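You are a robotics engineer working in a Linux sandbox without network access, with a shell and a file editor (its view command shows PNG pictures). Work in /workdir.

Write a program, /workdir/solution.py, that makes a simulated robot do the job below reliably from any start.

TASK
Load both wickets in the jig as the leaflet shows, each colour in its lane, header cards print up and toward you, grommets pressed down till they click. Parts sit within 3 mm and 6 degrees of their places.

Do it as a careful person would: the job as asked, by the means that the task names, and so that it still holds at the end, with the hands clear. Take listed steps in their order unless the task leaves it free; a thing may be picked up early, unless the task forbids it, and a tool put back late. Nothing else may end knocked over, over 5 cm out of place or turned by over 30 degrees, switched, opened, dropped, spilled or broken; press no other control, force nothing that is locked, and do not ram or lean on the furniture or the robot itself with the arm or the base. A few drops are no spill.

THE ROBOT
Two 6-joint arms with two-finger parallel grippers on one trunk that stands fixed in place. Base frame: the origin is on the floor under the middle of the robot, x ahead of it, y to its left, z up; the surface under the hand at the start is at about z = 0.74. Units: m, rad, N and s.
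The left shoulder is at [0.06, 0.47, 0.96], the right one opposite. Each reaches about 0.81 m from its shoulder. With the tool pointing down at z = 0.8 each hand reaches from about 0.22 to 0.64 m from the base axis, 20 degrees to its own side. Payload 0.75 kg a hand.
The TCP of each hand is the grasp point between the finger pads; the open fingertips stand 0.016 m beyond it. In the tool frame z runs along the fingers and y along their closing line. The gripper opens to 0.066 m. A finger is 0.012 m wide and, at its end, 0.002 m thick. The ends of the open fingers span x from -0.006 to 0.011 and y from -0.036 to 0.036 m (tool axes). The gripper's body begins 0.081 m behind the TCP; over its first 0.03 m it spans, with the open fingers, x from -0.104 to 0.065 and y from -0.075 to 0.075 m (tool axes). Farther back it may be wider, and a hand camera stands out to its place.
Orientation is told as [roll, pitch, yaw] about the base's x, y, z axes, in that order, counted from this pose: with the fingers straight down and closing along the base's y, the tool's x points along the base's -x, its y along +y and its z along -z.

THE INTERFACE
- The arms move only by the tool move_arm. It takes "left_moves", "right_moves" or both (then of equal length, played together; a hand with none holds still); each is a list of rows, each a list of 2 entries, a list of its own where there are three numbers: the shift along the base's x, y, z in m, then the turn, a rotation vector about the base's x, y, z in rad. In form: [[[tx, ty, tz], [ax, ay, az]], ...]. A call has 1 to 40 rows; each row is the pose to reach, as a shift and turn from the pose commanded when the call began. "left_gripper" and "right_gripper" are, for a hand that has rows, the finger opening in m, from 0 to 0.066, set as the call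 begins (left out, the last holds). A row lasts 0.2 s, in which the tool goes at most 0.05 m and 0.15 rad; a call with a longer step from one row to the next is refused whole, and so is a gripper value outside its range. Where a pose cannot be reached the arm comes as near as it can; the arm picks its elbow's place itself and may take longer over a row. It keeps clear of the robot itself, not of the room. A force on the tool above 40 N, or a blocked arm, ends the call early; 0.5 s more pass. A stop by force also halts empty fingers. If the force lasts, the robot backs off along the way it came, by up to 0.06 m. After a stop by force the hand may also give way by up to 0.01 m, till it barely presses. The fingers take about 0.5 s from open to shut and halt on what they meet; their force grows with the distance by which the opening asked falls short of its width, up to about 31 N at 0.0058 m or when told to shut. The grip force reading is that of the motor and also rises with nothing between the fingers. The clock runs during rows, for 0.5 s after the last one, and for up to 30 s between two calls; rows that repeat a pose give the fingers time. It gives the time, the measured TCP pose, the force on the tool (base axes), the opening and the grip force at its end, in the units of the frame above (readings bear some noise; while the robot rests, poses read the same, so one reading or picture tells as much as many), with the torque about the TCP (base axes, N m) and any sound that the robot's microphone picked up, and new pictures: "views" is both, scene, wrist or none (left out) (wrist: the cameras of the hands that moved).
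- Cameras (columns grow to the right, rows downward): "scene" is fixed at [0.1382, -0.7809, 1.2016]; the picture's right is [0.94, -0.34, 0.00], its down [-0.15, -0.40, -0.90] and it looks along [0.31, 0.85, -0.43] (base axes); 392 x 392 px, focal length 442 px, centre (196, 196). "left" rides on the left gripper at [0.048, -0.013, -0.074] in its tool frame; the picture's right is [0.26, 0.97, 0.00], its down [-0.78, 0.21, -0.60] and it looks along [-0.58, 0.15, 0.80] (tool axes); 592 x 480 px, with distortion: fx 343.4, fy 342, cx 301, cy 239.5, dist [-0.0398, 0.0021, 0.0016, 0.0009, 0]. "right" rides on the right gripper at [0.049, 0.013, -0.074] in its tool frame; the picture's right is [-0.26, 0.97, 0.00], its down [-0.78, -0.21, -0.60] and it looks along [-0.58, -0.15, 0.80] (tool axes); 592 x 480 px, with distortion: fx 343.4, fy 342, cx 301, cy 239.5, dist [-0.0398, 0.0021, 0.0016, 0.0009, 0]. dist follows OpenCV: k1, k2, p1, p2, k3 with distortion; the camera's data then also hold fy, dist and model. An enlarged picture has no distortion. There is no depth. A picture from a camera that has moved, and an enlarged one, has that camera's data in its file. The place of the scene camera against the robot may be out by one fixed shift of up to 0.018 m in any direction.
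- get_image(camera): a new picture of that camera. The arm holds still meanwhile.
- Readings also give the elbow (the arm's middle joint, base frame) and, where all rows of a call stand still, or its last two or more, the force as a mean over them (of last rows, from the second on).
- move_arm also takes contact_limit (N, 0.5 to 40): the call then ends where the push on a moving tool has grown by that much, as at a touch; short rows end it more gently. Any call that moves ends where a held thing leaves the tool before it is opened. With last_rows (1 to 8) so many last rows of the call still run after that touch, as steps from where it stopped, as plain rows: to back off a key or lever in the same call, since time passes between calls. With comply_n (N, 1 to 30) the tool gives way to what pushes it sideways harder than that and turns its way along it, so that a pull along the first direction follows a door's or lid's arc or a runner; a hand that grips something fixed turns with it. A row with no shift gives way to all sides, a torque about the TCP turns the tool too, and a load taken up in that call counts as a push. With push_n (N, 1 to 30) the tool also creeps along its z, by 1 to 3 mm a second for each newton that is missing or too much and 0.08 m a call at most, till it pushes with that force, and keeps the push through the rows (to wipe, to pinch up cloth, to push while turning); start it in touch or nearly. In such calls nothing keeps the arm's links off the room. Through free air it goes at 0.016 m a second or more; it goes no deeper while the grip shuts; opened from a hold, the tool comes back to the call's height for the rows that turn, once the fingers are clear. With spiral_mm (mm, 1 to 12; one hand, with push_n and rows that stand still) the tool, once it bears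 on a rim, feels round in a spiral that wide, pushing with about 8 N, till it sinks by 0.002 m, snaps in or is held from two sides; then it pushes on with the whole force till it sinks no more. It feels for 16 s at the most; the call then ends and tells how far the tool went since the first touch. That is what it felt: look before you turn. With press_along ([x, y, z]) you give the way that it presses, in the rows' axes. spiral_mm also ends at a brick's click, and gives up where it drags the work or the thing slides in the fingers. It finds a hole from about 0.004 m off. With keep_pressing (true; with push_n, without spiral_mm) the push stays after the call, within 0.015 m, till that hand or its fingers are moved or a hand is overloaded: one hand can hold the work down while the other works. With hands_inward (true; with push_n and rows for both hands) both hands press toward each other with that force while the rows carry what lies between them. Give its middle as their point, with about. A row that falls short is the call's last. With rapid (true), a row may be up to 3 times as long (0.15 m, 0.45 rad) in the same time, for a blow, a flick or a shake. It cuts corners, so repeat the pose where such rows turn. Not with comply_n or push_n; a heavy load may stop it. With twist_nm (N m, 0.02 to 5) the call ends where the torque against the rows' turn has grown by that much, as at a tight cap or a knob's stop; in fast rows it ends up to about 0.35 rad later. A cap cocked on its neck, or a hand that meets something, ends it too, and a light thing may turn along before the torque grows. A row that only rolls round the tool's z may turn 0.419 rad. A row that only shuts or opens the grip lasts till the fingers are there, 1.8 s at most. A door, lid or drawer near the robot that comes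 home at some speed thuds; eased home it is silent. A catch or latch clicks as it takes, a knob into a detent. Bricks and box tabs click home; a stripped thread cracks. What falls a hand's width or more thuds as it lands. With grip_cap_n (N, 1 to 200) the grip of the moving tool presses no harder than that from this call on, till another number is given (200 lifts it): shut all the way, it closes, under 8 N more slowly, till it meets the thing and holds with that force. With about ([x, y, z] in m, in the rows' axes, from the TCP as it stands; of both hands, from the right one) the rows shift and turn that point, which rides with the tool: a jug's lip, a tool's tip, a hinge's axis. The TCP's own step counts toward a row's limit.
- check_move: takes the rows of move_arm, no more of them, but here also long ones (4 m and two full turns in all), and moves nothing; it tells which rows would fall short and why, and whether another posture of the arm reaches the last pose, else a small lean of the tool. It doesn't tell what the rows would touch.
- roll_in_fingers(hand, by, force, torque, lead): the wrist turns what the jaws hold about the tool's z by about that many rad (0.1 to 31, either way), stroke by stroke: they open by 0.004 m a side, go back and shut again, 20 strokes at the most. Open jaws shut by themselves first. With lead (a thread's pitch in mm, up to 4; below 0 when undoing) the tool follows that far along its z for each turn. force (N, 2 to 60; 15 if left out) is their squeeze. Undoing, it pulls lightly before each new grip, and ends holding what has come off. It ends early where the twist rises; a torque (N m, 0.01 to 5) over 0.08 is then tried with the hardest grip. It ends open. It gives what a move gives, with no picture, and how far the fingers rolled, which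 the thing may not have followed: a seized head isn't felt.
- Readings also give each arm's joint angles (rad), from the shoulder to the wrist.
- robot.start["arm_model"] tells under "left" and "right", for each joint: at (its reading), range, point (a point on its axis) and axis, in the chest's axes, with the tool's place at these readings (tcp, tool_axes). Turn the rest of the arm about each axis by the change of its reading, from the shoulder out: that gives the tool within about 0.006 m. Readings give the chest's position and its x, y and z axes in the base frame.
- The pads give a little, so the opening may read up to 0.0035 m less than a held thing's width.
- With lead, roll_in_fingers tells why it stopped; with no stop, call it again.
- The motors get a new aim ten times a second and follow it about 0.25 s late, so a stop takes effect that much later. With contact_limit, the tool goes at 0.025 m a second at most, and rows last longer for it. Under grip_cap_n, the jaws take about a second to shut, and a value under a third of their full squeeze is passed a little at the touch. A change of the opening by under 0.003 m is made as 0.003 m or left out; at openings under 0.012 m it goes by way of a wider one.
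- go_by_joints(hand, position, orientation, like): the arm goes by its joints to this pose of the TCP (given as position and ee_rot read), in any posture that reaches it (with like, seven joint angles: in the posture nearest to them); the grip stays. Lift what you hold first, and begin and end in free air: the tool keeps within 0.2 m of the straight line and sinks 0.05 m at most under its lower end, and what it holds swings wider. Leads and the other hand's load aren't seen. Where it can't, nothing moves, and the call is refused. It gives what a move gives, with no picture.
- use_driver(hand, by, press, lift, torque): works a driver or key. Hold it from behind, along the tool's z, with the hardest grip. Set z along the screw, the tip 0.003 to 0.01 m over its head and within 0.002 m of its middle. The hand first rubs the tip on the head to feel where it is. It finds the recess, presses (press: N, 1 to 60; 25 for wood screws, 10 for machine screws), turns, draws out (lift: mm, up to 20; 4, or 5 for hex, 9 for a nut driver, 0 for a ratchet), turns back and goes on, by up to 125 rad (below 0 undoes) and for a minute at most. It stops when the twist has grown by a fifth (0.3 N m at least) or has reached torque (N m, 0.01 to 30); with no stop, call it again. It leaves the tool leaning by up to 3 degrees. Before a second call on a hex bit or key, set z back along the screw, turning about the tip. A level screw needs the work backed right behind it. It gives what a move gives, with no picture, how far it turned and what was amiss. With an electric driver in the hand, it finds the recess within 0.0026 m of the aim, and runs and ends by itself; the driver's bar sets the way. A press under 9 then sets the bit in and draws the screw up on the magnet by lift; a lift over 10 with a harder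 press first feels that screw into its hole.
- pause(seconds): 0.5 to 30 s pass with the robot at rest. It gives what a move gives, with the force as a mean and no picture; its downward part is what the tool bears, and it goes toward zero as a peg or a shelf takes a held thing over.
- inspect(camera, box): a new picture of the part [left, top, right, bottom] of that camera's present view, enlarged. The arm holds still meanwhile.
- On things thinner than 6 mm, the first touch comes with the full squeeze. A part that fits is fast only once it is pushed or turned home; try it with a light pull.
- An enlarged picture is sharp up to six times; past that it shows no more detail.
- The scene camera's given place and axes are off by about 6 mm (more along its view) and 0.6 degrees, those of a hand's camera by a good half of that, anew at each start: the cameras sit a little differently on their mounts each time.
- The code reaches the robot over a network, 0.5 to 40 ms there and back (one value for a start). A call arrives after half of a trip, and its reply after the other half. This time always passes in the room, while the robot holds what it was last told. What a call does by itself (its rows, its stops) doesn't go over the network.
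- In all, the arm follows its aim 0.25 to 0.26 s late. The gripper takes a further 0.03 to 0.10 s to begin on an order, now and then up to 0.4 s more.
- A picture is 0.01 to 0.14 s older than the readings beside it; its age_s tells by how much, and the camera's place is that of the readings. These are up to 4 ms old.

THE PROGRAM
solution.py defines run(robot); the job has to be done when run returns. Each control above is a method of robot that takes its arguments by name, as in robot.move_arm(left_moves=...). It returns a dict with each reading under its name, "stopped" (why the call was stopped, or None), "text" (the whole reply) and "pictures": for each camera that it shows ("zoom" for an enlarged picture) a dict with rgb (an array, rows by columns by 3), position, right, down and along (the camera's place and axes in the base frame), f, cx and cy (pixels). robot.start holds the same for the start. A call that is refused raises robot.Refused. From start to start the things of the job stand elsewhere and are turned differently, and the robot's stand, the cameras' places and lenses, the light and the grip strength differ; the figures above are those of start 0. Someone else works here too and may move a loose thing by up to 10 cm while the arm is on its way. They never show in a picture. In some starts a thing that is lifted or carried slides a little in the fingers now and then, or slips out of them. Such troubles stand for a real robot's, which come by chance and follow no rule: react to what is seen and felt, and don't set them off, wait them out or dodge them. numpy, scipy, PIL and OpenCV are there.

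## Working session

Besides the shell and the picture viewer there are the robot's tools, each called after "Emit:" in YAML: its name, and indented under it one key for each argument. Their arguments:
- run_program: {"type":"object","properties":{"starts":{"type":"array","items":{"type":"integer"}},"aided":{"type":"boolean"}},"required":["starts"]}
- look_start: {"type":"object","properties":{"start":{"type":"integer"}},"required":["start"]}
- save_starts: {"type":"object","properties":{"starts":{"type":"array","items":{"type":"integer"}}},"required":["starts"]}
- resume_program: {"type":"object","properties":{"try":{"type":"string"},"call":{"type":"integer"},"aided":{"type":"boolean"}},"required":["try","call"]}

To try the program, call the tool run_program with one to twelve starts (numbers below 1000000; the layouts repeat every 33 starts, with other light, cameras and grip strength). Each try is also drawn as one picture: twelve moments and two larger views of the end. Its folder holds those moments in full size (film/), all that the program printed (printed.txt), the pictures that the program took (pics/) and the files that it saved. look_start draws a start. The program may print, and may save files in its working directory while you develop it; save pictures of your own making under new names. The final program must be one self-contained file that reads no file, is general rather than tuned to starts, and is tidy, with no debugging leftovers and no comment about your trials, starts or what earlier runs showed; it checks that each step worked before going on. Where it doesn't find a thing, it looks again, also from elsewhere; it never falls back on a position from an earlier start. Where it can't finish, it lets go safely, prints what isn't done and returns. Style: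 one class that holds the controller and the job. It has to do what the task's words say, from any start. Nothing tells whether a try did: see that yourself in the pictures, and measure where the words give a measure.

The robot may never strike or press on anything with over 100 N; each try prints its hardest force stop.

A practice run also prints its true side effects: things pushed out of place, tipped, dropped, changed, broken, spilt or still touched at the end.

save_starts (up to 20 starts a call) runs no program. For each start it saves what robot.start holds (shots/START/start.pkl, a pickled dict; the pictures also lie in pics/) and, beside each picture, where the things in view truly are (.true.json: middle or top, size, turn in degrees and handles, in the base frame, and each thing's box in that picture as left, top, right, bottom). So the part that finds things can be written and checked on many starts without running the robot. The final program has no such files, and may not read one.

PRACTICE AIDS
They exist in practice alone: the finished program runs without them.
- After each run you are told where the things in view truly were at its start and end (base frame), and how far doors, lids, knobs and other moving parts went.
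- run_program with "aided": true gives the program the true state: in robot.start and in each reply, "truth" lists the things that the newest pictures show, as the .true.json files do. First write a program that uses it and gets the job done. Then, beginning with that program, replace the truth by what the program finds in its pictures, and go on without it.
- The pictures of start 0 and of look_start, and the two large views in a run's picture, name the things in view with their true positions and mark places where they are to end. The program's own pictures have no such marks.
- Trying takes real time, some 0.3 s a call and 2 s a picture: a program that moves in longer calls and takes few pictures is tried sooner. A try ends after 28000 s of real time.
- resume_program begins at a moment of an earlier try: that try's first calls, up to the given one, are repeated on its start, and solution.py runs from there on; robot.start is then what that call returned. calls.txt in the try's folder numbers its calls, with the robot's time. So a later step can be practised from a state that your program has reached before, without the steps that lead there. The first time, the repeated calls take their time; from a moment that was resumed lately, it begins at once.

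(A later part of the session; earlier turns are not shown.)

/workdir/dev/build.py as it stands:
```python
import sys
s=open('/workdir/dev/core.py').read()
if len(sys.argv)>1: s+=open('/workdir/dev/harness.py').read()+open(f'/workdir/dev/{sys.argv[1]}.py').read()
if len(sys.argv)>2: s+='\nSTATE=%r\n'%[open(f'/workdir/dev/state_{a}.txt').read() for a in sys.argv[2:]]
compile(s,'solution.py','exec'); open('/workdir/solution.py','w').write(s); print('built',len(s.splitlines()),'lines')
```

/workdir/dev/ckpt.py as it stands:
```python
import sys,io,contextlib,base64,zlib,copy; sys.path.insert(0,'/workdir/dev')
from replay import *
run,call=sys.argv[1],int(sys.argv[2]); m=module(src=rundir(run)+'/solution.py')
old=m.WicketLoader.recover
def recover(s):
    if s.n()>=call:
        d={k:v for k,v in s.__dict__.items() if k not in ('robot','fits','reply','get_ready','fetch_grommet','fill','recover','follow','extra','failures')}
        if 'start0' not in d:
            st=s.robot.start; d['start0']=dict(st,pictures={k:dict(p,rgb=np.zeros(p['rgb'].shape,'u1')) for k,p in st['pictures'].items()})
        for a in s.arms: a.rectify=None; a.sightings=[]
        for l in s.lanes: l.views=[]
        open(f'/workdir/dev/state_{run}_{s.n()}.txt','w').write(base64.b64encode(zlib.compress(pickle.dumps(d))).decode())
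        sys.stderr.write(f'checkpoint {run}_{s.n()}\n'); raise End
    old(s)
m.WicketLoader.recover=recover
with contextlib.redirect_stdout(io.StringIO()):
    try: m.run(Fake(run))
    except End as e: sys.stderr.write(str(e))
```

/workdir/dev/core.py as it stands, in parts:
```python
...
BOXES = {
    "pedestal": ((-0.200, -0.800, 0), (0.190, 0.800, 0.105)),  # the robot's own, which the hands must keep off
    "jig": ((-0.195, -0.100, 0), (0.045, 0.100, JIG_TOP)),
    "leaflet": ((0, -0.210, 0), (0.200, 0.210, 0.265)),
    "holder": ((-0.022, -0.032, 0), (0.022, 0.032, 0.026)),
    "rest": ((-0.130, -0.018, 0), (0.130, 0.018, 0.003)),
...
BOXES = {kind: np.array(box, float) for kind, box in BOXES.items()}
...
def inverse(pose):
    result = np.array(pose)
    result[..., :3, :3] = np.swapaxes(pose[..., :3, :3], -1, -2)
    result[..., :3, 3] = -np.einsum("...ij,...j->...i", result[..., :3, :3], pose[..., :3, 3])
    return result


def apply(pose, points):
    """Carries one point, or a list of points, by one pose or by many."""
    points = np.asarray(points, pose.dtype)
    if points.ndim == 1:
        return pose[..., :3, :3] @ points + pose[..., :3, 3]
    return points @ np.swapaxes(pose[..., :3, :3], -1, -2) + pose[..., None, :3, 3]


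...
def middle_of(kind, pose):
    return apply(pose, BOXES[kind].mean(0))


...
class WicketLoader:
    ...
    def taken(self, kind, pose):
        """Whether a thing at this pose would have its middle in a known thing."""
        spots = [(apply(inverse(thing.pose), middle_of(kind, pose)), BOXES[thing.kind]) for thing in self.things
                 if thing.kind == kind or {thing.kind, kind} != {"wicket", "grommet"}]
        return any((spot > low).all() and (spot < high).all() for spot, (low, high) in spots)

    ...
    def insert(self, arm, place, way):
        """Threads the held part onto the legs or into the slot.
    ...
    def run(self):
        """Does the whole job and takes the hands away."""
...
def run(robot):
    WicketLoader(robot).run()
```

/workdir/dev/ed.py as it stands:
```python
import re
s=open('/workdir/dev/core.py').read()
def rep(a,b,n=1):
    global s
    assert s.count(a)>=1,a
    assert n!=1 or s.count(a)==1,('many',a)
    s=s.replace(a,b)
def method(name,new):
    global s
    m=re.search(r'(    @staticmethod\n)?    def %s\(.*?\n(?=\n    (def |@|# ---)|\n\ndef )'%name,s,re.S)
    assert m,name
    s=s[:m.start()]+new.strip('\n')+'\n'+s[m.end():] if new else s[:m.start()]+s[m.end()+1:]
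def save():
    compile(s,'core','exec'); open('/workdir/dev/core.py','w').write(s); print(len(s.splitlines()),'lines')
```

```bash
cd /workdir && for s in 38 45; do echo == $s; grep -v "#[0-9]* [a-z_]* [a-z]* s" runs/047_start$s/dev.txt | sed -n '/DROP/,$p' | cut -c1-130 | head -22; done; grep -B8 -A3 "off its aim" runs/047_start62/dev.txt | cut -c1-130; cat dev/sf.py; sed -n 1,40p dev/t22.py
```

```text
== 38
  [119] DROP wicket [ 31. 102. 104.]
  [121] shut 0.0 mm 21 N
Trouble: dropped
  [133] best_fit wicket 7s #89 0.19 0.78 0.73 0.70 0.72 -> 0.78
  [139] best_fit wicket 3s #94 0.62 0.87 0.57 0.57 -> 0.57
  [147] best_fit wicket 8s #99 0.10 0.82 0.61 0.73 0.68 -> 0.73
  [153] best_fit wicket 4s #104 0.40 0.87 0.60 0.64 -> 0.64
  [163] best_fit wicket 6s #109 0.30 0.39 0.47 0.31 0.27 0.41 0.25 
  [171] best_fit wicket 6s #117 0.10 0.52 0.24 0.12 0.73 0.09 0.49 -> 0.52
  [177] best_fit wicket 3s #124 0.08 0.45 0.40 0.46 0.38 0.39 
  [187] best_fit wicket 8s #131 0.18 0.33 0.31 0.24 0.23 0.55 0.19 
  [195] best_fit wicket 7s #139 0.00 0.49 0.34 0.47 0.55 0.61 0.54 -> 0.61
  [201] best_fit wicket 4s #146 0.00 0.42 0.39 0.56 -> 0.56
  [209] best_fit wicket 9s #151 0.12 0.34 0.29 0.34 0.33 0.26 0.55 -> 0.55
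  [215] best_fit wicket 4s #158 0.00 0.37 0.33 0.31 0.61 0.46 -> 0.61
  [225] best_fit wicket 7s #165 0.00 0.23 0.16 0.22 0.66 
  [235] best_fit wicket 7s #171 0.28 0.41 0.41 0.32 0.39 0.28 0.28 
  [243] best_fit wicket 7s #179 0.00 0.23 0.23 0.23 0.40 0.42 
  [251] best_fit wicket 7s #186 0.00 0.23 0.24 0.23 0.42 0.41 0.42 
  [261] best_fit wicket 6s #194 0.00 0.41 0.36 0.61 0.57 -> 0.61
  [268] best_fit wicket 4s #199 0.00 0.40 0.42 0.53 0.42 -> 0.53
  [277] best_fit wicket 7s #205 0.00 0.25 0.44 0.39 0.61 0.56 -> 0.61
== 45
  [98] DROP wicket [ 35. 153. 103.]
  [100] shut 0.0 mm 21 N
Trouble: dropped
  [112] best_fit wicket 5s #75 0.19 0.75 0.49 0.75 0.54 0.44 0.43 -> 0.54
  [118] best_fit wicket 3s #82 0.11 0.41 0.31 0.56 -> 0.56
  [126] best_fit wicket 6s #87 0.13 0.77 0.53 0.81 0.60 0.40 0.47 -> 0.60
  [132] best_fit wicket 6s #94 0.34 0.91 0.73 0.54 0.45 0.54 -> 0.54
  [142] best_fit wicket 8s #101 0.28 0.68 0.56 0.31 0.75 0.20 -> 0.68
  [148] best_fit wicket 4s #107 0.19 0.89 0.40 0.57 0.50 0.47 0.59 -> 0.57
  [157] best_fit wicket 6s #115 0.00 0.45 0.37 0.64 0.54 -> 0.64
  [163] best_fit wicket 3s #120 0.00 0.44 0.44 0.57 0.57 -> 0.57
  [171] best_fit wicket 6s #126 0.16 0.51 0.17 0.13 0.52 0.46 0.39 -> 0.51
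  [177] best_fit wicket 3s #133 0.12 0.35 0.29 0.34 0.38 
  [187] best_fit wicket 7s #139 0.14 0.29 0.32 0.31 0.39 0.40 0.39 
  [195] best_fit wicket 6s #147 0.00 0.09 0.30 0.26 0.30 0.29 
  [205] best_fit wicket 8s #154 0.00 0.45 0.45 0.40 0.66 0.63 0.97 -> 0.66
  [212] best_fit wicket 4s #161 0.00 0.43 0.45 0.34 0.27 0.35 
  [221] best_fit wicket 7s #168 0.00 0.23 0.22 0.34 0.46 0.49 0.43 
  [231] best_fit wicket 7s #176 0.00 0.40 0.30 0.40 0.60 0.46 0.71 -> 0.60
  [238] best_fit wicket 3s #183 0.00 0.29 0.33 0.26 
  [247] best_fit wicket 8s #188 0.00 0.38 0.31 0.34 0.45 0.45 
  [257] best_fit wicket 7s #195 0.00 0.38 0.46 0.32 0.52 0.54 0.63 -> 0.63
  [124] #71 check_gri wick s0.92 n118 c1.0 (-0.0 0.5 -0.3|0.3 -0.2 1.0)
  [125] DROP wicket [39. 55. 99.]
  [127] shut 34.6 mm 25 N
Trouble: dropped
  [128] put_down (-176.5 -1.0 26.1|-0.3 0.1 -69.3)
  [130] #72 check_gri wick s0.66 n117 c1.0 (-0.3 0.0 -0.3|0.1 0.3 0.2)
  [130] #73 check_gri wick s0.66 n118 c1.0 (0.3 0.0 -1.0|0.1 0.2 2.6)
  [130] #74 check_gri wick s0.65 n117 c1.0 (0.1 0.0 -0.4|0.1 -0.0 1.3)
Trouble: the left arm stays off its aim
  [139] put_down (-139.8 -7.1 26.0|-0.1 -0.8 -15.9)
  [141] #75 check_gri wick s0.82 n118 c1.0 (-0.5 -0.1 -6.9|-0.1 0.6 0.1)
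  [141] #76 check_gri wick s0.94 n118 c1.0 (-0.0 -0.1 -17.1|-0.1 0.2 0.8)
import sys; sys.path.insert(0,'/workdir/dev')
from replay import *
run=sys.argv[1]; m=module(src=rundir(run)+'/solution.py')
crop=int(sys.argv[2]); idx=[int(x) for x in sys.argv[3].split(',')]
showfits(m,run,idx,cols=4 if crop else 3,crop=(crop,) if crop else None,guess=len(sys.argv)>4,size=None if crop else (444,360))
D=loadlog(run)
for i in idx:
    f=D['fits'][i]; n=f['views'][-1][0]; key={'blue':'blue','pink':'pink','wicket':'wicket','grommet':'grommet'}.get(f['kind'],f['kind'])
    print(i,n,m.six(f['pose']),[([round(1000*x) for x in t['centre']],t['yaw'],t['tilt']) for t in D['log'][n][2].get('truth',[]) if key in t['name']])
import sys,glob,pickle,numpy as np,json,cv2,re
sys.path.insert(0,'/workdir/dev'); import core as m
from replay import picture,reply
from multiprocessing import Pool
J=json.load(open('/workdir/dev/jigs.json')); J.update({'3':(.48,.15),'4':(.48,-.1)})
def one(d):
    run=d.split('/')[-1]; P=pickle.load(open(d+'/log.pkl','rb')); s=int(d.split('start')[-1]); o=np.array([*J[str(s)],.74])
    job=m.WicketLoader(m.Record(start=reply(run,P['log'],0),Refused=KeyError)); job.add('jig',np.eye(4))
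    T=[t for l in P['log'] for t in (l[2].get('truth') or []) if 'leaflet' in t['name']]
    V={}
    for f in P['fits']:
        if f['kind']=='wicket': break
        for v in f['views']: V[v[:2]]=v
    views=[]
    for n,side,cam,focal,centre in V.values():
        arm=job.arms[side=='right']; im=cv2.remap(picture(run,n,side).astype('f4'),*arm.rectify,cv2.INTER_CUBIC,borderMode=cv2.BORDER_REPLICATE)
        w=m.Record(arm=arm,opening=.066,image=cv2.GaussianBlur(im,(0,0),.7),focal=focal,centre=centre,camera=cam,masked=False); job.mask_fingers(w); views.append(w)
    out=[]
    for f in [f for f in P['fits'] if f['kind']=='leaflet']:
        ds=np.arange(-.22,.22,.002); poses=f['pose']@m.frame(np.outer(ds,(0,1,0)))
        sc=sum(job.agreement(job.clues(v,'leaflet',f['pose'],job.solids()),poses,2) for v in views)
        e=(m.middle_of('leaflet',poses)+o-T[0]['centre'])[:,1]*1e3; k=sc.argmax()
        out.append('%.0f>%.0f(%.2f)'%(e[110],e[k],sc[abs(e)>30].max()/sc[abs(e)<15].max() if (abs(e)<15).any() else 9))
    return d[-11:],len(views),'rel y %.0f'%((T[0]['centre'][1]-o[1])*1e3),*out
with Pool(6) as p:
    for r in p.map(one,sorted(glob.glob('/workdir/runs/03[456]_*'))): print(*r)
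```

```bash
cd /workdir && python - <<'EOF'
import sys; sys.path.insert(0,'/workdir/dev')
from ed import *
rep('''        """Whether a thing at this pose would have its middle in a known thing."""
        spots = [(apply(inverse(thing.pose), middle_of(kind, pose)), BOXES[thing.kind]) for thing in self.things
                 if thing.kind == kind or {thing.kind, kind} != {"wicket", "grommet"}]
''','''        """Whether a thing at this pose would have its middle in a known thing. A wicket has room for other things."""
        spots = [(apply(inverse(thing.pose), middle_of(kind, pose)), BOXES[thing.kind]) for thing in self.things
                 if (thing.kind == "wicket") == (kind == "wicket")]
''')
save()
EOF
python dev/ckpt.py 047_start38 121; python dev/ckpt.py 047_start45 100; cat dev/e9.py; ls -la dev/state_047*
```

```text
1836 lines
VERBOSE = ()
class Enough(BaseException): pass
def experiment(job):
    job.verbose = False; old = job.recover; job.patience = 25; first = sum(bool(p.thing) for p in job.places)
    def recover():
        if sum('SHOVE' in x or x.startswith('Trouble') for x in LINES) > 9 or sum(bool(p.thing) for p in job.places) > first: raise Enough
        old()
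    job.recover = recover
    with suppress(Enough): job.run()
    job.robot.get_image(camera='scene')
-rw-r--r-- 1 agent agent 13752 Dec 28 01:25 dev/state_047_start38_121.txt
-rw-r--r-- 1 agent agent 13832 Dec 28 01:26 dev/state_047_start45_100.txtcheckpoint 047_start38_121
checkpoint 047_start45_100
```

```bash
cd /workdir && sed -i 's/sum(bool(p.thing) for p in job.places) > first/job.places[1].thing/' dev/e9.py && python dev/build.py e9 047_start38_121 047_start45_100
```

```text
built 1994 lines
```

Emit:
resume_program:
  try: "047_start38"
  call: 121
  aided: true

```text
start 38: the program ran to its end; ended at 434 s after 130 calls; force stops 0; side effects: none; picture: runs/048_start38/film.png
truly, at the start (base frame, m): wire wicket middle [0.522, 0.161, 0.786], turned -113.0 degrees; backing card middle [0.35, 0.383, 0.756], turned -107.0 degrees; blue bag wad middle [0.326, 0.154, 0.747], turned -94.0 degrees; blue bag wad middle [0.31, 0.252, 0.747], turned -89.0 degrees; header card middle [0.495, 0.338, 0.756], turned -107.0 degrees; wire wicket middle [0.485, -0.228, 0.786], turned -96.0 degrees; backing card middle [0.407, -0.375, 0.756], turned -106.0 degrees; pink bag wad middle [0.336, -0.175, 0.747], turned -84.0 degrees; pink bag wad middle [0.334, -0.257, 0.747], turned -89.0 degrees; header card middle [0.554, -0.416, 0.756], turned -106.0 degrees; rubber grommet middle [0.564, 0.04, 0.746], turned 28.0 degrees; rubber grommet middle [0.619, 0.231, 0.746], turned 24.0 degrees; rubber grommet middle [0.541, -0.283, 0.746], turned 37.0 degrees; rubber grommet middle [0.542, -0.193, 0.746], turned 146.0 degrees; card rest middle [0.452, -0.388, 0.747], turned -106.0 degrees; wire holder middle [0.485, -0.228, 0.753], turned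 -96.0 degrees
truly, at the end (base frame, m): wire wicket middle [0.48, 0.052, 0.786], turned -90.0 degrees; backing card middle [0.35, 0.383, 0.756], turned -107.0 degrees; blue bag wad middle [0.326, 0.154, 0.747], turned -94.0 degrees; blue bag wad middle [0.31, 0.252, 0.747], turned -89.0 degrees; header card middle [0.495, 0.338, 0.756], turned -107.0 degrees; wire wicket middle [0.48, -0.052, 0.786], turned -90.0 degrees; backing card middle [0.407, -0.375, 0.756], turned -106.0 degrees; pink bag wad middle [0.336, -0.175, 0.747], turned -84.0 degrees; pink bag wad middle [0.334, -0.257, 0.747], turned -89.0 degrees; header card middle [0.554, -0.416, 0.756], turned -106.0 degrees; rubber grommet middle [0.55, 0.24, 0.746], turned 16.0 degrees; rubber grommet middle [0.619, 0.231, 0.746], turned 24.0 degrees; rubber grommet middle [0.542, -0.193, 0.746], turned 146.0 degrees; wire holder middle [0.485, -0.228, 0.753], turned -96.0 degrees; wire holder middle [0.521, 0.162, 0.753], turned -113.0 degrees; leaflet middle [0.736, -0.088, 0.873], turned -92.0 degrees
real 92 s []
```

Emit:
resume_program:
  try: "047_start45"
  call: 100
  aided: true

```text
start 45: the program ran to its end; ended at 510 s after 190 calls; force stops 0; side effects: none; picture: runs/049_start45/film.png
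truly, at the start (base frame, m): wire wicket middle [0.568, 0.196, 0.786], turned -123.0 degrees; backing card middle [0.463, 0.36, 0.756], turned -86.0 degrees; blue bag wad middle [0.378, 0.155, 0.747], turned -106.0 degrees; blue bag wad middle [0.422, 0.255, 0.747], turned -89.0 degrees; header card middle [0.615, 0.372, 0.756], turned -86.0 degrees; wire wicket middle [0.614, -0.189, 0.786], turned -92.0 degrees; backing card middle [0.398, -0.345, 0.756], turned -90.0 degrees; pink bag wad middle [0.402, -0.151, 0.747], turned -106.0 degrees; pink bag wad middle [0.418, -0.264, 0.747], turned -92.0 degrees; header card middle [0.55, -0.345, 0.756], turned -90.0 degrees; rubber grommet middle [0.46, 0.434, 0.746], turned 30.0 degrees; rubber grommet middle [0.628, 0.307, 0.746], turned -69.0 degrees; card rest middle [0.445, -0.345, 0.747], turned -90.0 degrees; wire holder middle [0.614, -0.189, 0.753], turned -92.0 degrees; wire holder middle [0.568, 0.196, 0.753], turned -123.0 degrees; leaflet middle [0.78, -0.076, 0.873], turned -95.0 degrees
truly, at the end (base frame, m): wire wicket middle [0.53, 0.052, 0.786], turned -90.0 degrees; backing card middle [0.463, 0.36, 0.756], turned -86.0 degrees; blue bag wad middle [0.378, 0.155, 0.747], turned -106.0 degrees; blue bag wad middle [0.422, 0.255, 0.747], turned -89.0 degrees; header card middle [0.615, 0.372, 0.756], turned -86.0 degrees; wire wicket middle [0.53, -0.052, 0.786], turned -90.0 degrees; backing card middle [0.398, -0.345, 0.756], turned -90.0 degrees; pink bag wad middle [0.402, -0.151, 0.747], turned -106.0 degrees; pink bag wad middle [0.418, -0.264, 0.747], turned -92.0 degrees; header card middle [0.55, -0.345, 0.756], turned -90.0 degrees; rubber grommet middle [0.599, -0.12, 0.746],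 turned -176.0 degrees; wire holder middle [0.612, -0.189, 0.753], turned -93.0 degrees; leaflet middle [0.78, -0.076, 0.873], turned -95.0 degrees; card rest middle [0.445, -0.345, 0.747], turned -90.0 degrees; wire holder middle [0.567, 0.197, 0.753], turned -123.0 degrees; card rest middle [0.51, 0.364, 0.747], turned -86.0 degrees
real 154 s ["Trouble: the wicket isn't where it was"]
```

```bash
cd /workdir && for d in runs/048_* runs/049_*; do echo == $d; cut -c1-130 $d/dev.txt | head -40; done
```

```text
== runs/048_start38
  [12] best_fit wicket 7s #1 0.07 0.73 0.79 0.67 0.78 -> 0.73
  [18] best_fit wicket 4s #6 0.50 0.82 0.58 0.55 -> 0.82
  [18] FOUND wicket [ 20. 159.  15.] y-18 t89 true[-2.  0. -0.] y252 t90
[18] PICK wick l c8.6 y60 l40 at(1,-15,68)
  [59] thread x15 (-1.0 -0.0 -6.3)
  [72] seated [ 0.3 -0.  -0.5] s0.96 true[-0.  0.  1.] y0 t0 
[72] PICK wick r c1.0 y-0 l15 at(1,0,50)
  [117] thread x21 (-0.9 -0.8 -6.5)
  [129] seated [ 0.3 -0.4 -0.4] s0.92 true[-0.  0.  0.] y0 t0 
== runs/049_start45
  [12] best_fit wicket 7s #1 0.18 0.79 0.45 0.72 0.50 0.48 0.58 -> 0.79
  [18] best_fit wicket 4s #8 0.39 0.86 0.41 -> 0.86
  [18] FOUND wicket [38. 99. 16.] y-166 t89 true[-0. -1. -1.] y-78 t90
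[18] PICK AGAIN wicket
  [38] put_down (-248.8 26.1 18.2|-94.2 14.6 45.3)
Trouble: the wicket isn't where it was
  [60] best_fit wicket 6s #27 0.15 0.74 0.57 0.50 0.49 -> 0.74
  [66] best_fit wicket 3s #32 0.00 0.92 0.52 -> 0.92
  [66] FOUND wicket [-258.   69.    5.] y-149 t90 true[-0.  0. -3.] y111 t90
[66] PICK wick l c9.4 y180 l-85 at(2,-0,52) VIA(-145,1,28,76)
  [82] put_down (-145.0 0.8 28.0|-58.6 75.5 58.6)
[93] PICK wick l c10.2 y-0 l40 at(1,0,68)
  [131] thread x17 (-2.2 0.9 -8.4)
  [142] seated [ 0.3  0.4 -0.1] s0.95 true[-0. -0.  0.] y0 t0 
[142] PICK wick r c2.4 y-0 l25 at(1,0,50)
  [177] thread x15 (-0.2 -1.2 -7.2)
  [189] seated [ 0.8  0.3 -1. ] s0.88 true[-1. -0.  1.] y0 t0 
```

```bash
cd /workdir && cat > dev/e12.py <<'EOF'
VERBOSE = ()
class Enough(BaseException): pass
def experiment(job):
    job.verbose = False; old = job.recover; job.patience = 30
    r = np.random.default_rng(int(1e4 * abs(job.robot.start['left_position'][0])))
    job.drops = {int(r.integers(10, 12)): [r.uniform(.1, 1)], int(r.integers(12, 14)): [r.uniform(.5, 1)]}
    def recover():
        if sum('SHOVE' in x or x.startswith('Trouble') for x in LINES) > 14: raise Enough
        old()
    job.recover = recover
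    with suppress(Enough): job.run()
    job.robot.get_image(camera='scene')
EOF
python dev/build.py e12
```

```text
built 1994 lines
```

Emit:
run_program:
  starts: [46,49,53,58,60,64]
  aided: true

```text
start 46: the program ran to its end; ended at 2016 s after 1275 calls; force stops 0; side effects: none; picture: runs/050_start46/film.png
truly, at the start (base frame, m): wire wicket middle [0.515, 0.308, 0.786], turned -118.0 degrees; backing card middle [0.342, 0.484, 0.756], turned -93.0 degrees; blue bag wad middle [0.329, 0.304, 0.747], turned -92.0 degrees; blue bag wad middle [0.341, 0.4, 0.747], turned -91.0 degrees; header card middle [0.494, 0.475, 0.756], turned -93.0 degrees; wire wicket middle [0.557, 0.067, 0.786], turned -71.0 degrees; backing card middle [0.348, -0.195, 0.756], turned -90.0 degrees; pink bag wad middle [0.38, -0.017, 0.747], turned 84.0 degrees; pink bag wad middle [0.368, -0.112, 0.747], turned -93.0 degrees; header card middle [0.5, -0.195, 0.756], turned -90.0 degrees; rubber grommet middle [0.469, 0.372, 0.746], turned -70.0 degrees; rubber grommet middle [0.344, 0.557, 0.746], turned 165.0 degrees; rubber grommet middle [0.349, -0.27, 0.746], turned 139.0 degrees; rubber grommet middle [0.489, -0.083, 0.746], turned 141.0 degrees; card rest middle [0.395, -0.195, 0.747], turned -90.0 degrees; wire holder middle [0.557, 0.067, 0.753], turned -71.0 degrees
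truly, at the end (base frame, m): wire wicket middle [0.48, 0.202, 0.786], turned -90.0 degrees; backing card middle [0.402, 0.202, 0.768], turned 90.0 degrees; blue bag wad middle [0.402, 0.202, 0.777], turned -90.0 degrees; blue bag wad middle [0.402, 0.202, 0.791], turned -90.0 degrees; header card middle [0.474, 0.202, 0.8], turned -90.0 degrees; wire wicket middle [0.48, 0.098, 0.786], turned -91.0 degrees; backing card middle [0.402, 0.098, 0.768], turned -90.0 degrees; pink bag wad middle [0.403, 0.098, 0.777], turned -90.0 degrees; pink bag wad middle [0.403, 0.098, 0.791], turned -90.0 degrees; header card middle [0.475, 0.098, 0.8], turned -89.0 degrees; rubber grommet middle [0.48, 0.186, 0.809], turned -77.0 degrees; rubber grommet middle [0.48, 0.218, 0.809], turned 61.0 degrees; rubber grommet middle [0.48, 0.082, 0.808], turned -95.0 degrees; rubber grommet middle [0.48, 0.114, 0.808], turned -180.0 degrees; card rest middle [0.393, 0.472, 0.747], turned -90.0 degrees; wire holder middle [0.512, 0.309, 0.753], turned -118.0 degrees
real 1163 s ['Trouble: the left arm was stopped: stopped in row 8 (left hand): the h', 'Trouble: the fingers missed the backing', 'Trouble: the fingers missed the backing', 'Trouble: the left arm was stopped: stopped in row 4 (left hand): the h', 'Trouble: the fingers missed the backing', 'Trouble: the fingers missed the backing', 'Trouble: the fingers missed the backing', 'Trouble: dropped']

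start 49: the program ran to its end; ended at 2132 s after 1266 calls; force stops 0; side effects: none; picture: runs/050_start49/film.png
truly, at the start (base frame, m): wire wicket middle [0.484, 0.156, 0.786], turned -61.0 degrees; backing card middle [0.524, 0.347, 0.756], turned -92.0 degrees; blue bag wad middle [0.371, 0.202, 0.747], turned -12.0 degrees; blue bag wad middle [0.549, 0.459, 0.747], turned 102.0 degrees; header card middle [0.676, 0.342, 0.756], turned -92.0 degrees; wire wicket middle [0.634, -0.117, 0.786], turned -115.0 degrees; backing card middle [0.386, -0.351, 0.756], turned -88.0 degrees; pink bag wad middle [0.35, -0.169, 0.747], turned -99.0 degrees; pink bag wad middle [0.399, -0.268, 0.747], turned -92.0 degrees; header card middle [0.538, -0.346, 0.756], turned -88.0 degrees; rubber grommet middle [0.626, -0.022, 0.746], turned 160.0 degrees; rubber grommet middle [0.645, 0.118, 0.746], turned -171.0 degrees; rubber grommet middle [0.6, -0.295, 0.746], turned -13.0 degrees; rubber grommet middle [0.431, -0.435, 0.746], turned -143.0 degrees; wire holder middle [0.484, 0.156, 0.753], turned -61.0 degrees; card rest middle [0.433, -0.349, 0.747], turned -88.0 degrees
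truly, at the end (base frame, m): wire wicket middle [0.53, 0.052, 0.786], turned -91.0 degrees; backing card middle [0.453, 0.052, 0.768], turned -90.0 degrees; blue bag wad middle [0.453, 0.052, 0.777], turned -90.0 degrees; blue bag wad middle [0.453, 0.051, 0.791], turned -90.0 degrees; header card middle [0.525, 0.051, 0.8], turned -90.0 degrees; wire wicket middle [0.529, -0.052, 0.786], turned -90.0 degrees; backing card middle [0.453, -0.053, 0.768], turned -90.0 degrees; pink bag wad middle [0.453, -0.051, 0.777], turned -90.0 degrees; pink bag wad middle [0.451, -0.053, 0.791], turned -90.0 degrees; header card middle [0.525, -0.052, 0.8], turned -90.0 degrees; rubber grommet middle [0.53, 0.068, 0.808], turned -27.0 degrees; rubber grommet middle [0.564, 0.067, 0.773], turned 126.0 degrees; rubber grommet middle [0.538, 0.047, 0.809], turned -47.0 degrees; rubber grommet middle [0.53, 0.036, 0.808], turned 24.0 degrees; wire holder middle [0.484, 0.157, 0.753], turned -61.0 degrees; wire holder middle [0.632, -0.118, 0.753], turned -115.0 degrees
real 1309 s ['Trouble: the fingers missed the grommet', 'Trouble: dropped', "Trouble: the grommet isn't where it was", "Trouble: the grommet isn't where it was", "Trouble: the grommet isn't where it was", 'Trouble: no grommet was found', 'Trouble: no grommet was found', 'Trouble: no grommet was found']

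start 53: the program ran to its end; ended at 1749 s after 1135 calls; force stops 0; side effects: none; picture: runs/050_start53/film.png
truly, at the start (base frame, m): wire wicket middle [0.562, 0.149, 0.786], turned -82.0 degrees; backing card middle [0.355, 0.308, 0.756], turned -96.0 degrees; blue bag wad middle [0.34, 0.11, 0.747], turned -93.0 degrees; blue bag wad middle [0.409, 0.212, 0.747], turned -86.0 degrees; header card middle [0.506, 0.293, 0.756], turned -96.0 degrees; backing card middle [0.341, -0.409, 0.756], turned -101.0 degrees; pink bag wad middle [0.317, -0.223, 0.747], turned -88.0 degrees; pink bag wad middle [0.359, -0.309, 0.747], turned -83.0 degrees; header card middle [0.49, -0.439, 0.756], turned -101.0 degrees; rubber grommet middle [0.564, 0.046, 0.746], turned -78.0 degrees; rubber grommet middle [0.57, 0.009, 0.746], turned 111.0 degrees; card rest middle [0.387, -0.418, 0.747], turned -101.0 degrees; wire holder middle [0.502, -0.217, 0.753], turned -99.0 degrees; wire holder middle [0.562, 0.149, 0.753], turned -82.0 degrees; card rest middle [0.402, 0.303, 0.747], turned -96.0 degrees; leaflet middle [0.738, 0.004, 0.873], turned -92.0 degrees
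truly, at the end (base frame, m): wire wicket middle [0.48, 0.002, 0.786], turned -90.0 degrees; blue bag wad middle [0.403, 0.003, 0.777], turned -90.0 degrees; blue bag wad middle [0.402, 0.003, 0.791], turned -90.0 degrees; header card middle [0.475, 0.002, 0.8], turned -90.0 degrees; backing card middle [0.403, -0.102, 0.768], turned -90.0 degrees; pink bag wad middle [0.403, -0.103, 0.777], turned -90.0 degrees; pink bag wad middle [0.403, -0.102, 0.791], turned -90.0 degrees; header card middle [0.474, -0.102, 0.8], turned -90.0 degrees; rubber grommet middle [0.48, 0.018, 0.808], turned 128.0 degrees; rubber grommet middle [0.48, -0.014, 0.808], turned -64.0 degrees; card rest middle [0.387, -0.418, 0.747], turned -101.0 degrees; card rest middle [0.402, 0.303, 0.747], turned -96.0 degrees
real 1007 s ['Trouble: the right arm stays off its aim', "Trouble: the pink isn't where it was", 'Trouble: dropped', "Trouble: the grommet isn't where it was", 'Trouble: dropped', 'Done: both wickets are loaded.']

start 58: the program ran to its end; ended at 1524 s after 986 calls; force stops 0; side effects: none; picture: runs/050_start58/film.png
truly, at the start (base frame, m): backing card middle [0.37, 0.336, 0.756], turned -83.0 degrees; blue bag wad middle [0.305, 0.088, 0.747], turned -95.0 degrees; blue bag wad middle [0.381, 0.187, 0.747], turned -100.0 degrees; header card middle [0.521, 0.355, 0.756], turned -83.0 degrees; wire wicket middle [0.491, -0.282, 0.786], turned -59.0 degrees; backing card middle [0.298, -0.411, 0.756], turned -93.0 degrees; pink bag wad middle [0.334, -0.218, 0.747], turned -85.0 degrees; pink bag wad middle [0.45, -0.506, 0.747], turned 89.0 degrees; header card middle [0.45, -0.419, 0.756], turned -93.0 degrees; rubber grommet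 middle [0.521, -0.413, 0.746], turned -92.0 degrees; rubber grommet middle [0.533, -0.193, 0.746], turned -111.0 degrees; wire holder middle [0.491, -0.282, 0.753], turned -59.0 degrees; card rest middle [0.345, -0.413, 0.747], turned -93.0 degrees; folded teal t-shirt middle [0.347, 0.81, 0.771], turned -89.0 degrees; folded teal t-shirt middle [0.35, 0.814, 0.75], turned -91.0 degrees; orange dish middle [0.535, 0.835, 0.751], turned -90.0 degrees
truly, at the end (base frame, m): wire wicket middle [0.48, 0.002, 0.786], turned -90.0 degrees; blue bag wad middle [0.403, 0.002, 0.791], turned -90.0 degrees; header card middle [0.475, 0.002, 0.8], turned -90.0 degrees; backing card middle [0.402, -0.102, 0.768], turned -89.0 degrees; pink bag wad middle [0.402, -0.102, 0.777], turned -90.0 degrees; pink bag wad middle [0.403, -0.102, 0.791], turned -90.0 degrees; header card middle [0.474, -0.102, 0.8], turned -90.0 degrees; rubber grommet middle [0.48, -0.014, 0.808], turned -96.0 degrees; rubber grommet middle [0.48, 0.018, 0.808], turned 21.0 degrees; rubber grommet middle [0.48, -0.086, 0.808], turned -27.0 degrees; card rest middle [0.345, -0.413, 0.747], turned -93.0 degrees; card rest middle [0.416, 0.342, 0.747], turned -83.0 degrees; folded teal t-shirt middle [0.347, 0.81, 0.771], turned -89.0 degrees; wire holder middle [0.491, -0.284, 0.753], turned -59.0 degrees
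real 876 s ["Trouble: the blue isn't where it was", 'Trouble: dropped', 'Trouble: dropped', 'Done: both wickets are loaded.']

start 60: the program ran to its end; ended at 2579 s after 1507 calls; force stops 0; side effects: none; picture: runs/050_start60/film.png
truly, at the start (base frame, m): wire wicket middle [0.534, 0.319, 0.786], turned -58.0 degrees; backing card middle [0.303, 0.454, 0.756], turned -95.0 degrees; blue bag wad middle [0.305, 0.269, 0.747], turned -88.0 degrees; blue bag wad middle [0.343, 0.357, 0.747], turned -86.0 degrees; header card middle [0.454, 0.441, 0.756], turned -95.0 degrees; wire wicket middle [0.495, -0.085, 0.786], turned -86.0 degrees; backing card middle [0.367, -0.259, 0.756], turned -94.0 degrees; pink bag wad middle [0.33, -0.065, 0.747], turned -79.0 degrees; pink bag wad middle [0.347, -0.169, 0.747], turned -92.0 degrees; header card middle [0.519, -0.268, 0.756], turned -94.0 degrees; rubber grommet middle [0.551, 0.104, 0.746], turned 166.0 degrees; rubber grommet middle [0.626, -0.17, 0.746], turned 172.0 degrees; rubber grommet middle [0.351, -0.328, 0.746], turned 35.0 degrees; card rest middle [0.414, -0.262, 0.747], turned -94.0 degrees; wire holder middle [0.495, -0.085, 0.753], turned -86.0 degrees; wire holder middle [0.534, 0.319, 0.753], turned -58.0 degrees
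truly, at the end (base frame, m): wire wicket middle [0.48, 0.152, 0.786], turned -90.0 degrees; backing card middle [0.404, 0.152, 0.768], turned -90.0 degrees; blue bag wad middle [0.404, 0.153, 0.777], turned -90.0 degrees; blue bag wad middle [0.403, 0.154, 0.791], turned -91.0 degrees; header card middle [0.475, 0.153, 0.8], turned -91.0 degrees; wire wicket middle [0.42, -0.01, 0.755], turned -102.0 degrees; backing card middle [0.37, -0.038, 0.762], turned 162.0 degrees; pink bag wad middle [0.362, -0.039, 0.77], turned 159.0 degrees; pink bag wad middle [0.324, -0.112, 0.767], turned 154.0 degrees; header card middle [0.292, -0.134, 0.742], turned 121.0 degrees; rubber grommet middle [0.48, 0.136, 0.808], turned -33.0 degrees; rubber grommet middle [0.482, 0.066, 0.772], turned -155.0 degrees; rubber grommet middle [0.481, 0.064, 0.784], turned -118.0 degrees; wire holder middle [0.493, -0.085, 0.753], turned -86.0 degrees; leaflet middle [0.706, 0.086, 0.873], turned -89.0 degrees; wire holder middle [0.53, 0.319, 0.753], turned -58.0 degrees
real 1539 s ['Trouble: dropped', "Trouble: the grommet isn't where it was", "Trouble: the grommet isn't where it was", "Trouble: the grommet isn't where it was", "Trouble: the grommet isn't where it was", "Trouble: the grommet isn't where it was", "Trouble: the grommet isn't where it was", "Trouble: the grommet isn't where it was"]

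start 64: the program ran to its end; ended at 1950 s after 1268 calls; force stops 0; side effects: none; picture: runs/050_start64/film.png
truly, at the start (base frame, m): wire wicket middle [0.601, 0.227, 0.786], turned -82.0 degrees; backing card middle [0.353, 0.457, 0.756], turned -82.0 degrees; blue bag wad middle [0.368, 0.256, 0.747], turned -86.0 degrees; blue bag wad middle [0.329, 0.358, 0.747], turned -84.0 degrees; header card middle [0.504, 0.478, 0.756], turned -82.0 degrees; wire wicket middle [0.617, -0.003, 0.786], turned -76.0 degrees; backing card middle [0.378, -0.257, 0.756], turned -101.0 degrees; pink bag wad middle [0.328, -0.057, 0.747], turned -84.0 degrees; pink bag wad middle [0.323, -0.163, 0.747], turned -88.0 degrees; header card middle [0.527, -0.287, 0.756], turned -101.0 degrees; rubber grommet middle [0.429, 0.573, 0.746], turned 97.0 degrees; rubber grommet middle [0.454, 0.343, 0.746], turned 155.0 degrees; rubber grommet middle [0.586, 0.124, 0.746], turned -131.0 degrees; rubber grommet middle [0.466, -0.112, 0.746], turned 131.0 degrees; card rest middle [0.424, -0.266, 0.747], turned -101.0 degrees; wire holder middle [0.601, 0.227, 0.753], turned -82.0 degrees
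truly, at the end (base frame, m): wire wicket middle [0.481, 0.154, 0.79], turned -90.0 degrees; blue bag wad middle [0.404, 0.153, 0.777], turned -90.0 degrees; blue bag wad middle [0.404, 0.154, 0.791], turned -90.0 degrees; header card middle [0.477, 0.155, 0.8], turned -91.0 degrees; wire wicket middle [0.481, 0.048, 0.786], turned -90.0 degrees; backing card middle [0.403, 0.047, 0.768], turned -90.0 degrees; pink bag wad middle [0.404, 0.048, 0.777], turned -90.0 degrees; pink bag wad middle [0.405, 0.047, 0.791], turned -90.0 degrees; header card middle [0.477, 0.048, 0.8], turned -90.0 degrees; rubber grommet middle [0.481, 0.171, 0.811], turned 33.0 degrees; rubber grommet middle [0.481, 0.139, 0.813], turned 104.0 degrees; rubber grommet middle [0.532, 0.065, 0.748], turned 169.0 degrees; rubber grommet middle [0.466, -0.112, 0.746], turned 131.0 degrees; wire holder middle [0.599, 0.226, 0.753], turned -82.0 degrees; wire holder middle [0.616, -0.004, 0.753], turned -75.0 degrees; leaflet middle [0.766, 0.132, 0.873], turned -89.0 degrees
real 1131 s ['Trouble: the right arm stays off its aim', 'Trouble: dropped', 'Trouble: dropped', "Trouble: the grommet isn't where it was", "Trouble: the grommet isn't where it was", "Trouble: the grommet isn't where it was", 'Trouble: the left arm was stopped: stopped in row 8 (left hand): the h']
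```

```bash
cd /workdir && python dev/judge.py 050 | cut -c1-260
```

```text
050_start46 calls 1276 worst 1.0 ['backing[-1.  0.  0.] y0 t180'] picks 26 threads 14 snaps 4 troubles 9 []
050_start49 calls 1267 worst 13.6 ['grommet[ 8. 11.  1.] y0 t90', 'pink[-2. -1.  0.] y0 t0', 'NO grommet', 'NO grommet'] picks 17 threads 15 snaps 2 troubles 13 []
050_start53 calls 1136 worst 1.4 ['grommet[0. 0. 0.] y0 t180'] picks 20 threads 17 snaps 4 troubles 5 []
050_start58 calls 987 worst 1.0 [] picks 18 threads 15 snaps 4 troubles 3 []
050_start60 calls 1508 worst 10.4 ['NO wicket', 'backing[-6. -8.  3.] y-5 t3', 'pink[-6. -8.  3.] y-5 t3', 'pink[ 0. -2.  3.] y1 t3', 'header[-2. -0.  4.] y1 t3', 'NO grommet', 'NO grommet'] picks 27 threads 15 snaps 2 troubles 11 []
050_start64 calls 1269 worst 5.9 ['wicket[1. 2. 4.] y0 t4', 'blue[1. 2. 0.] y0 t0', 'header[2. 3. 0.] y-1 t0', 'grommet[1. 3. 3.] y0 t4', 'grommet[1. 3. 5.] y0 t4', 'pink[ 2. -1.  0.] y0 t0', 'NO grommet', 'NO grommet'] picks 17 threads 20 snaps 2 troubles 7 [
```

```bash
cd /workdir && for s in 49 60 64; do echo == $s; sed -n '/DROP/,$p' runs/050_start$s/dev.txt | grep -v "best_fit" | cut -c1-150 | head -48; done
```

```text
== 49
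  [794] DROP grommet [ 29.  61. 140.]
  [795] TEXT ['heard: thud']
Trouble: dropped
  [832] FOUND grommet [28. 61. 30.] y174 t5 true[-0. -0.  2.] y261 t0
[832] SHOVE
Trouble: the grommet isn't where it was
  [956] FOUND grommet [28. 61. 31.] y177 t5 true[ 0. -0.  1.] y261 t0
[956] SHOVE
  [972] shove [55.  75.2 21.7] [-10.3, 6.3, 1.5]
  [973] shove [55.1 75.2 19.9] [3.1, -0.9, 0.7]
  [974] shove [55.1 75.2 18.5] [-4.2, 3.2, 2.1]
  [975] shove [56.  76.  11.1] [10.4, -6.0, 1.7]
Trouble: the grommet isn't where it was
[1081] PICK grom r c3.4 y45 l30 at(0,0,6)
  [1128] thread x24 (-0.5 0.6 -5.2)
  [1151] thread x16 (0.4 -1.2 -7.2)
  [1188] seated [2.3 3.9 1. ] s0.53 true[ 2.  2. -1.] y63 t0 
[1188] PICK AGAIN grommet
Trouble: the grommet isn't where it was
[1193] PICK grom r c3.3 y75 l-30 at(0,0,6)
  [1237] thread x25 (-0.3 -0.5 -7.5)
  [1265] seated [-0.2 -0.4  1.2] s0.79 true[ 0.  0. -1.] y114 t0 snap
Trouble: no grommet was found
Trouble: no grommet was found
Trouble: no grommet was found
Trouble: no grommet was found
Trouble: no grommet was found
Trouble: no grommet was found
Trouble: no grommet was found
Trouble: no grommet was found
== 60
  [894] DROP grommet [  7.  20. 139.]
Trouble: dropped
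  [912] FOUND grommet [ 9. -7. 33.] y97 t88 true[ 0. -0. -0.] y-81 t90
[912] PICK grom l c11.2 y-165 l-45 at(0,0,6)
Trouble: the grommet isn't where it was
  [927] FOUND grommet [ 9. -7. 32.] y95 t88 true[-0. -0.  1.] y-81 t90
[927] PICK grom l c15.8 y-165 l-50 at(0,0,6)
Trouble: the grommet isn't where it was
  [1054] FOUND grommet [ 9. -7. 33.] y96 t87 true[-0. -0.  0.] y-81 t90
[1054] PICK grom l c13.2 y-165 l-45 at(0,0,6)
Trouble: the grommet isn't where it was
  [1069] FOUND grommet [-19.   2.  34.] y-64 t92 true[ 0.  1. -1.] y-60 t90
[1069] SHOVE
  [1080] shove [-39.5   4.9  27.2] [10.7, -7.8, 6.6]
  [1081] shove [-51.8   7.6  27.2] [11.2, -7.9, 8.7]
Trouble: the grommet isn't where it was
  [1099] FOUND grommet [-21.   2.  33.] y-65 t93 true[-0.  1. -0.] y-60 t90
[1099] SHOVE
  [1113] shove [-43.6  -6.9  27.1] [9.1, -4.6, 3.5]
  [1114] shove [-47.8  -6.9  27.2] [11.0, -2.2, 6.0]
  [1115] shove [-55.4  -8.2  27.1] [8.9, 0.5, 7.6]
  [1116] shove [-58.7 -10.   27.2] [7.1, 3.2, 4.7]
Trouble: the grommet isn't where it was
  [1134] FOUND grommet [-28.  -2.  34.] y-66 t93 true[ 0.  0. -1.] y120 t90
[1134] SHOVE
  [1151] shove [ 1.9 -8.  27.6] [-14.1, 7.7, 7.3]
  [1152] shove [ 1.9 -8.7 27.5] [-14.7, 3.0, 4.0]
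  [1153] shove [ 1.6 -8.9 27.8] [-19.5, 2.5, 3.0]
  [1154] shove [ 0.9 -8.9 27.9] [-23.8, 1.3, 4.0]
  [1160] shoved (1.7 5.1 0.2|6.6 0.2 -0.4)
[1160] SHOVE
  [1172] shove [-47.4   4.4  27.1] [8.6, -4.6, 4.7]
  [1173] shove [-50.2   4.3  27.2] [11.5, -1.0, 7.9]
  [1174] shove [-60.8   0.7  27.2] [10.4, 1.8, 7.8]
  [1175] shove [-70.6  -4.6  27.3] [6.6, 3.9, 5.0]
Trouble: the grommet isn't where it was
  [1193] FOUND grommet [-28. -11.  33.] y-35 t0 true[-0. -0. -1.] y68 t0
[1193] PICK grom l c1.1 y120 l-10 at(0,0,7)
  [1231] thread x16 (0.2 -2.0 -1.7)
  [1250] thread x12 (-1.2 0.2 -6.7)
  [1273] seated [ 0.4 -0.   0.2] s0.78 true[-0.  0. -0.] y57 t0 snap
[1273] PICK grom r c3.6 y30 l30 at(0,0,6)
  [1303] thread x13 (-0.1 -1.7 -6.7)
  [1343] seated [0. 0. 0.] s0.15 true[  0.  -1. -36.] y-64 t0 
[1343] PICK AGAIN grommet
Trouble: the grommet isn't where it was
[1434] PICK grom r c3.7 y30 l-25 at(0,0,7)
  [1467] thread x15 (-0.9 -1.8 -9.7)
== 64
  [835] DROP grommet [ 35. 155. 137.]
  [836] TEXT ['heard: thud']
Trouble: dropped
  [853] FOUND grommet [ 34. 155.   6.] y94 t1 true[-0. -0.  0.] y130 t0
[853] PICK grom l c0.5 y-105 l10 at(0,0,7)
  [892] thread x23 (-1.2 1.0 -8.4)
  [922] seated [ 0.7 -0.3  0. ] s0.91 true[-1.  0. -0.] y124 t0 snap
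[922] PICK grom l c0.5 y-15 l5 at(0,0,7)
  [959] thread x20 (-3.0 1.6 -8.5)
  [990] seated [ 0.4  0.4 -0.2] s0.90 true[-0. -0.  0.] y194 t0 snap
[990] PICK grom l c1.5 y-30 l20 at(0,0,6)
  [1013] DROP grommet [ 59. -16. 138.]
  [1014] TEXT ['heard: thud']
Trouble: dropped
  [1032] FOUND grommet [ 59. -17.   3.] y146 t1 true[-1.  0.  3.] y-52 t0
[1032] SHOVE
  [1046] shove [ 78.9 -13.9   1.7] [-10.0, 5.7, 4.6]
  [1047] shove [ 79.  -13.8   1.6] [-6.1, 3.5, 7.5]
  [1048] shove [ 79.  -14.    1.6] [-8.2, 4.3, 7.0]
  [1049] shove [ 79.2 -14.1   1.7] [-12.5, 6.4, 5.8]
  [1055] shoved (3.0 6.3 2.3|0.2 0.1 -0.0)
[1055] SHOVE
  [1068] shove [ 69.4 -17.1   2.8] [-9.2, 1.9, 4.8]
  [1069] shove [ 71.4 -15.2   2.1] [-12.1, -2.7, 8.4]
  [1070] shove [ 71.4 -13.7   1.9] [-8.0, -11.3, 6.9]
  [1071] STOPPED stopped in row 16 (left hand): the arm was blocked (hand on something outside); the commanded pose is now the measured one
  [1071] shove [ 70.4 -14.3   2.1] [-5.6, 2.9, 1.0]
  [1077] shoved (-1.9 0.9 0.2|0.0 -0.1 -0.0)
[1077] SHOVE
Trouble: the grommet isn't where it was
  [1099] FOUND grommet [ 53. -23.   5.] y173 t6 true[-0. -0.  2.] y-40 t11
[1099] SHOVE
  [1115] shove [68.5 -8.3  1.6] [-11.6, 2.3, 6.5]
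  [1116] shove [69.5 -8.1  1.5] [-13.1, -2.8, 6.8]
  [1117] shove [71.4 -7.1  1.6] [-16.8, -9.3, 8.0]
  [1118] STOPPED stopped in row 10 (left hand): the arm was blocked (hand on something outside); the commanded pose is now the measured one
  [1118] shove [72.  -5.9  1.6] [7.2, -4.1, -0.6]
  [1124] shoved (1.3 0.3 0.7|0.1 -0.0 -0.0)
[1124] SHOVE
  [1144] shove [ 71.1 -16.2   1.8] [-8.5, 2.6, 6.7]
  [1145] shove [ 71.8 -15.9   1.8] [-10.0, -3.2, 6.7]
  [1146] shove [ 71.9 -14.7   1.9] [-12.6, -7.3, 7.1]
  [1147] STOPPED stopped in row 20 (left hand): the arm was blocked (hand on something outside); the commanded pose is now the measured one
  [1147] shove [ 70.8 -14.8   2.1] [-7.3, 3.5, 0.2]
Trouble: the grommet isn't where it was
  [1165] FOUND grommet [ 58. -46.   5.] y-158 t3 true[0. 0. 1.] y-40 t180
[1165] SHOVE
  [1186] shove [ 80.8 -37.7   6.2] [-9.1, 8.5, 1.3]
```

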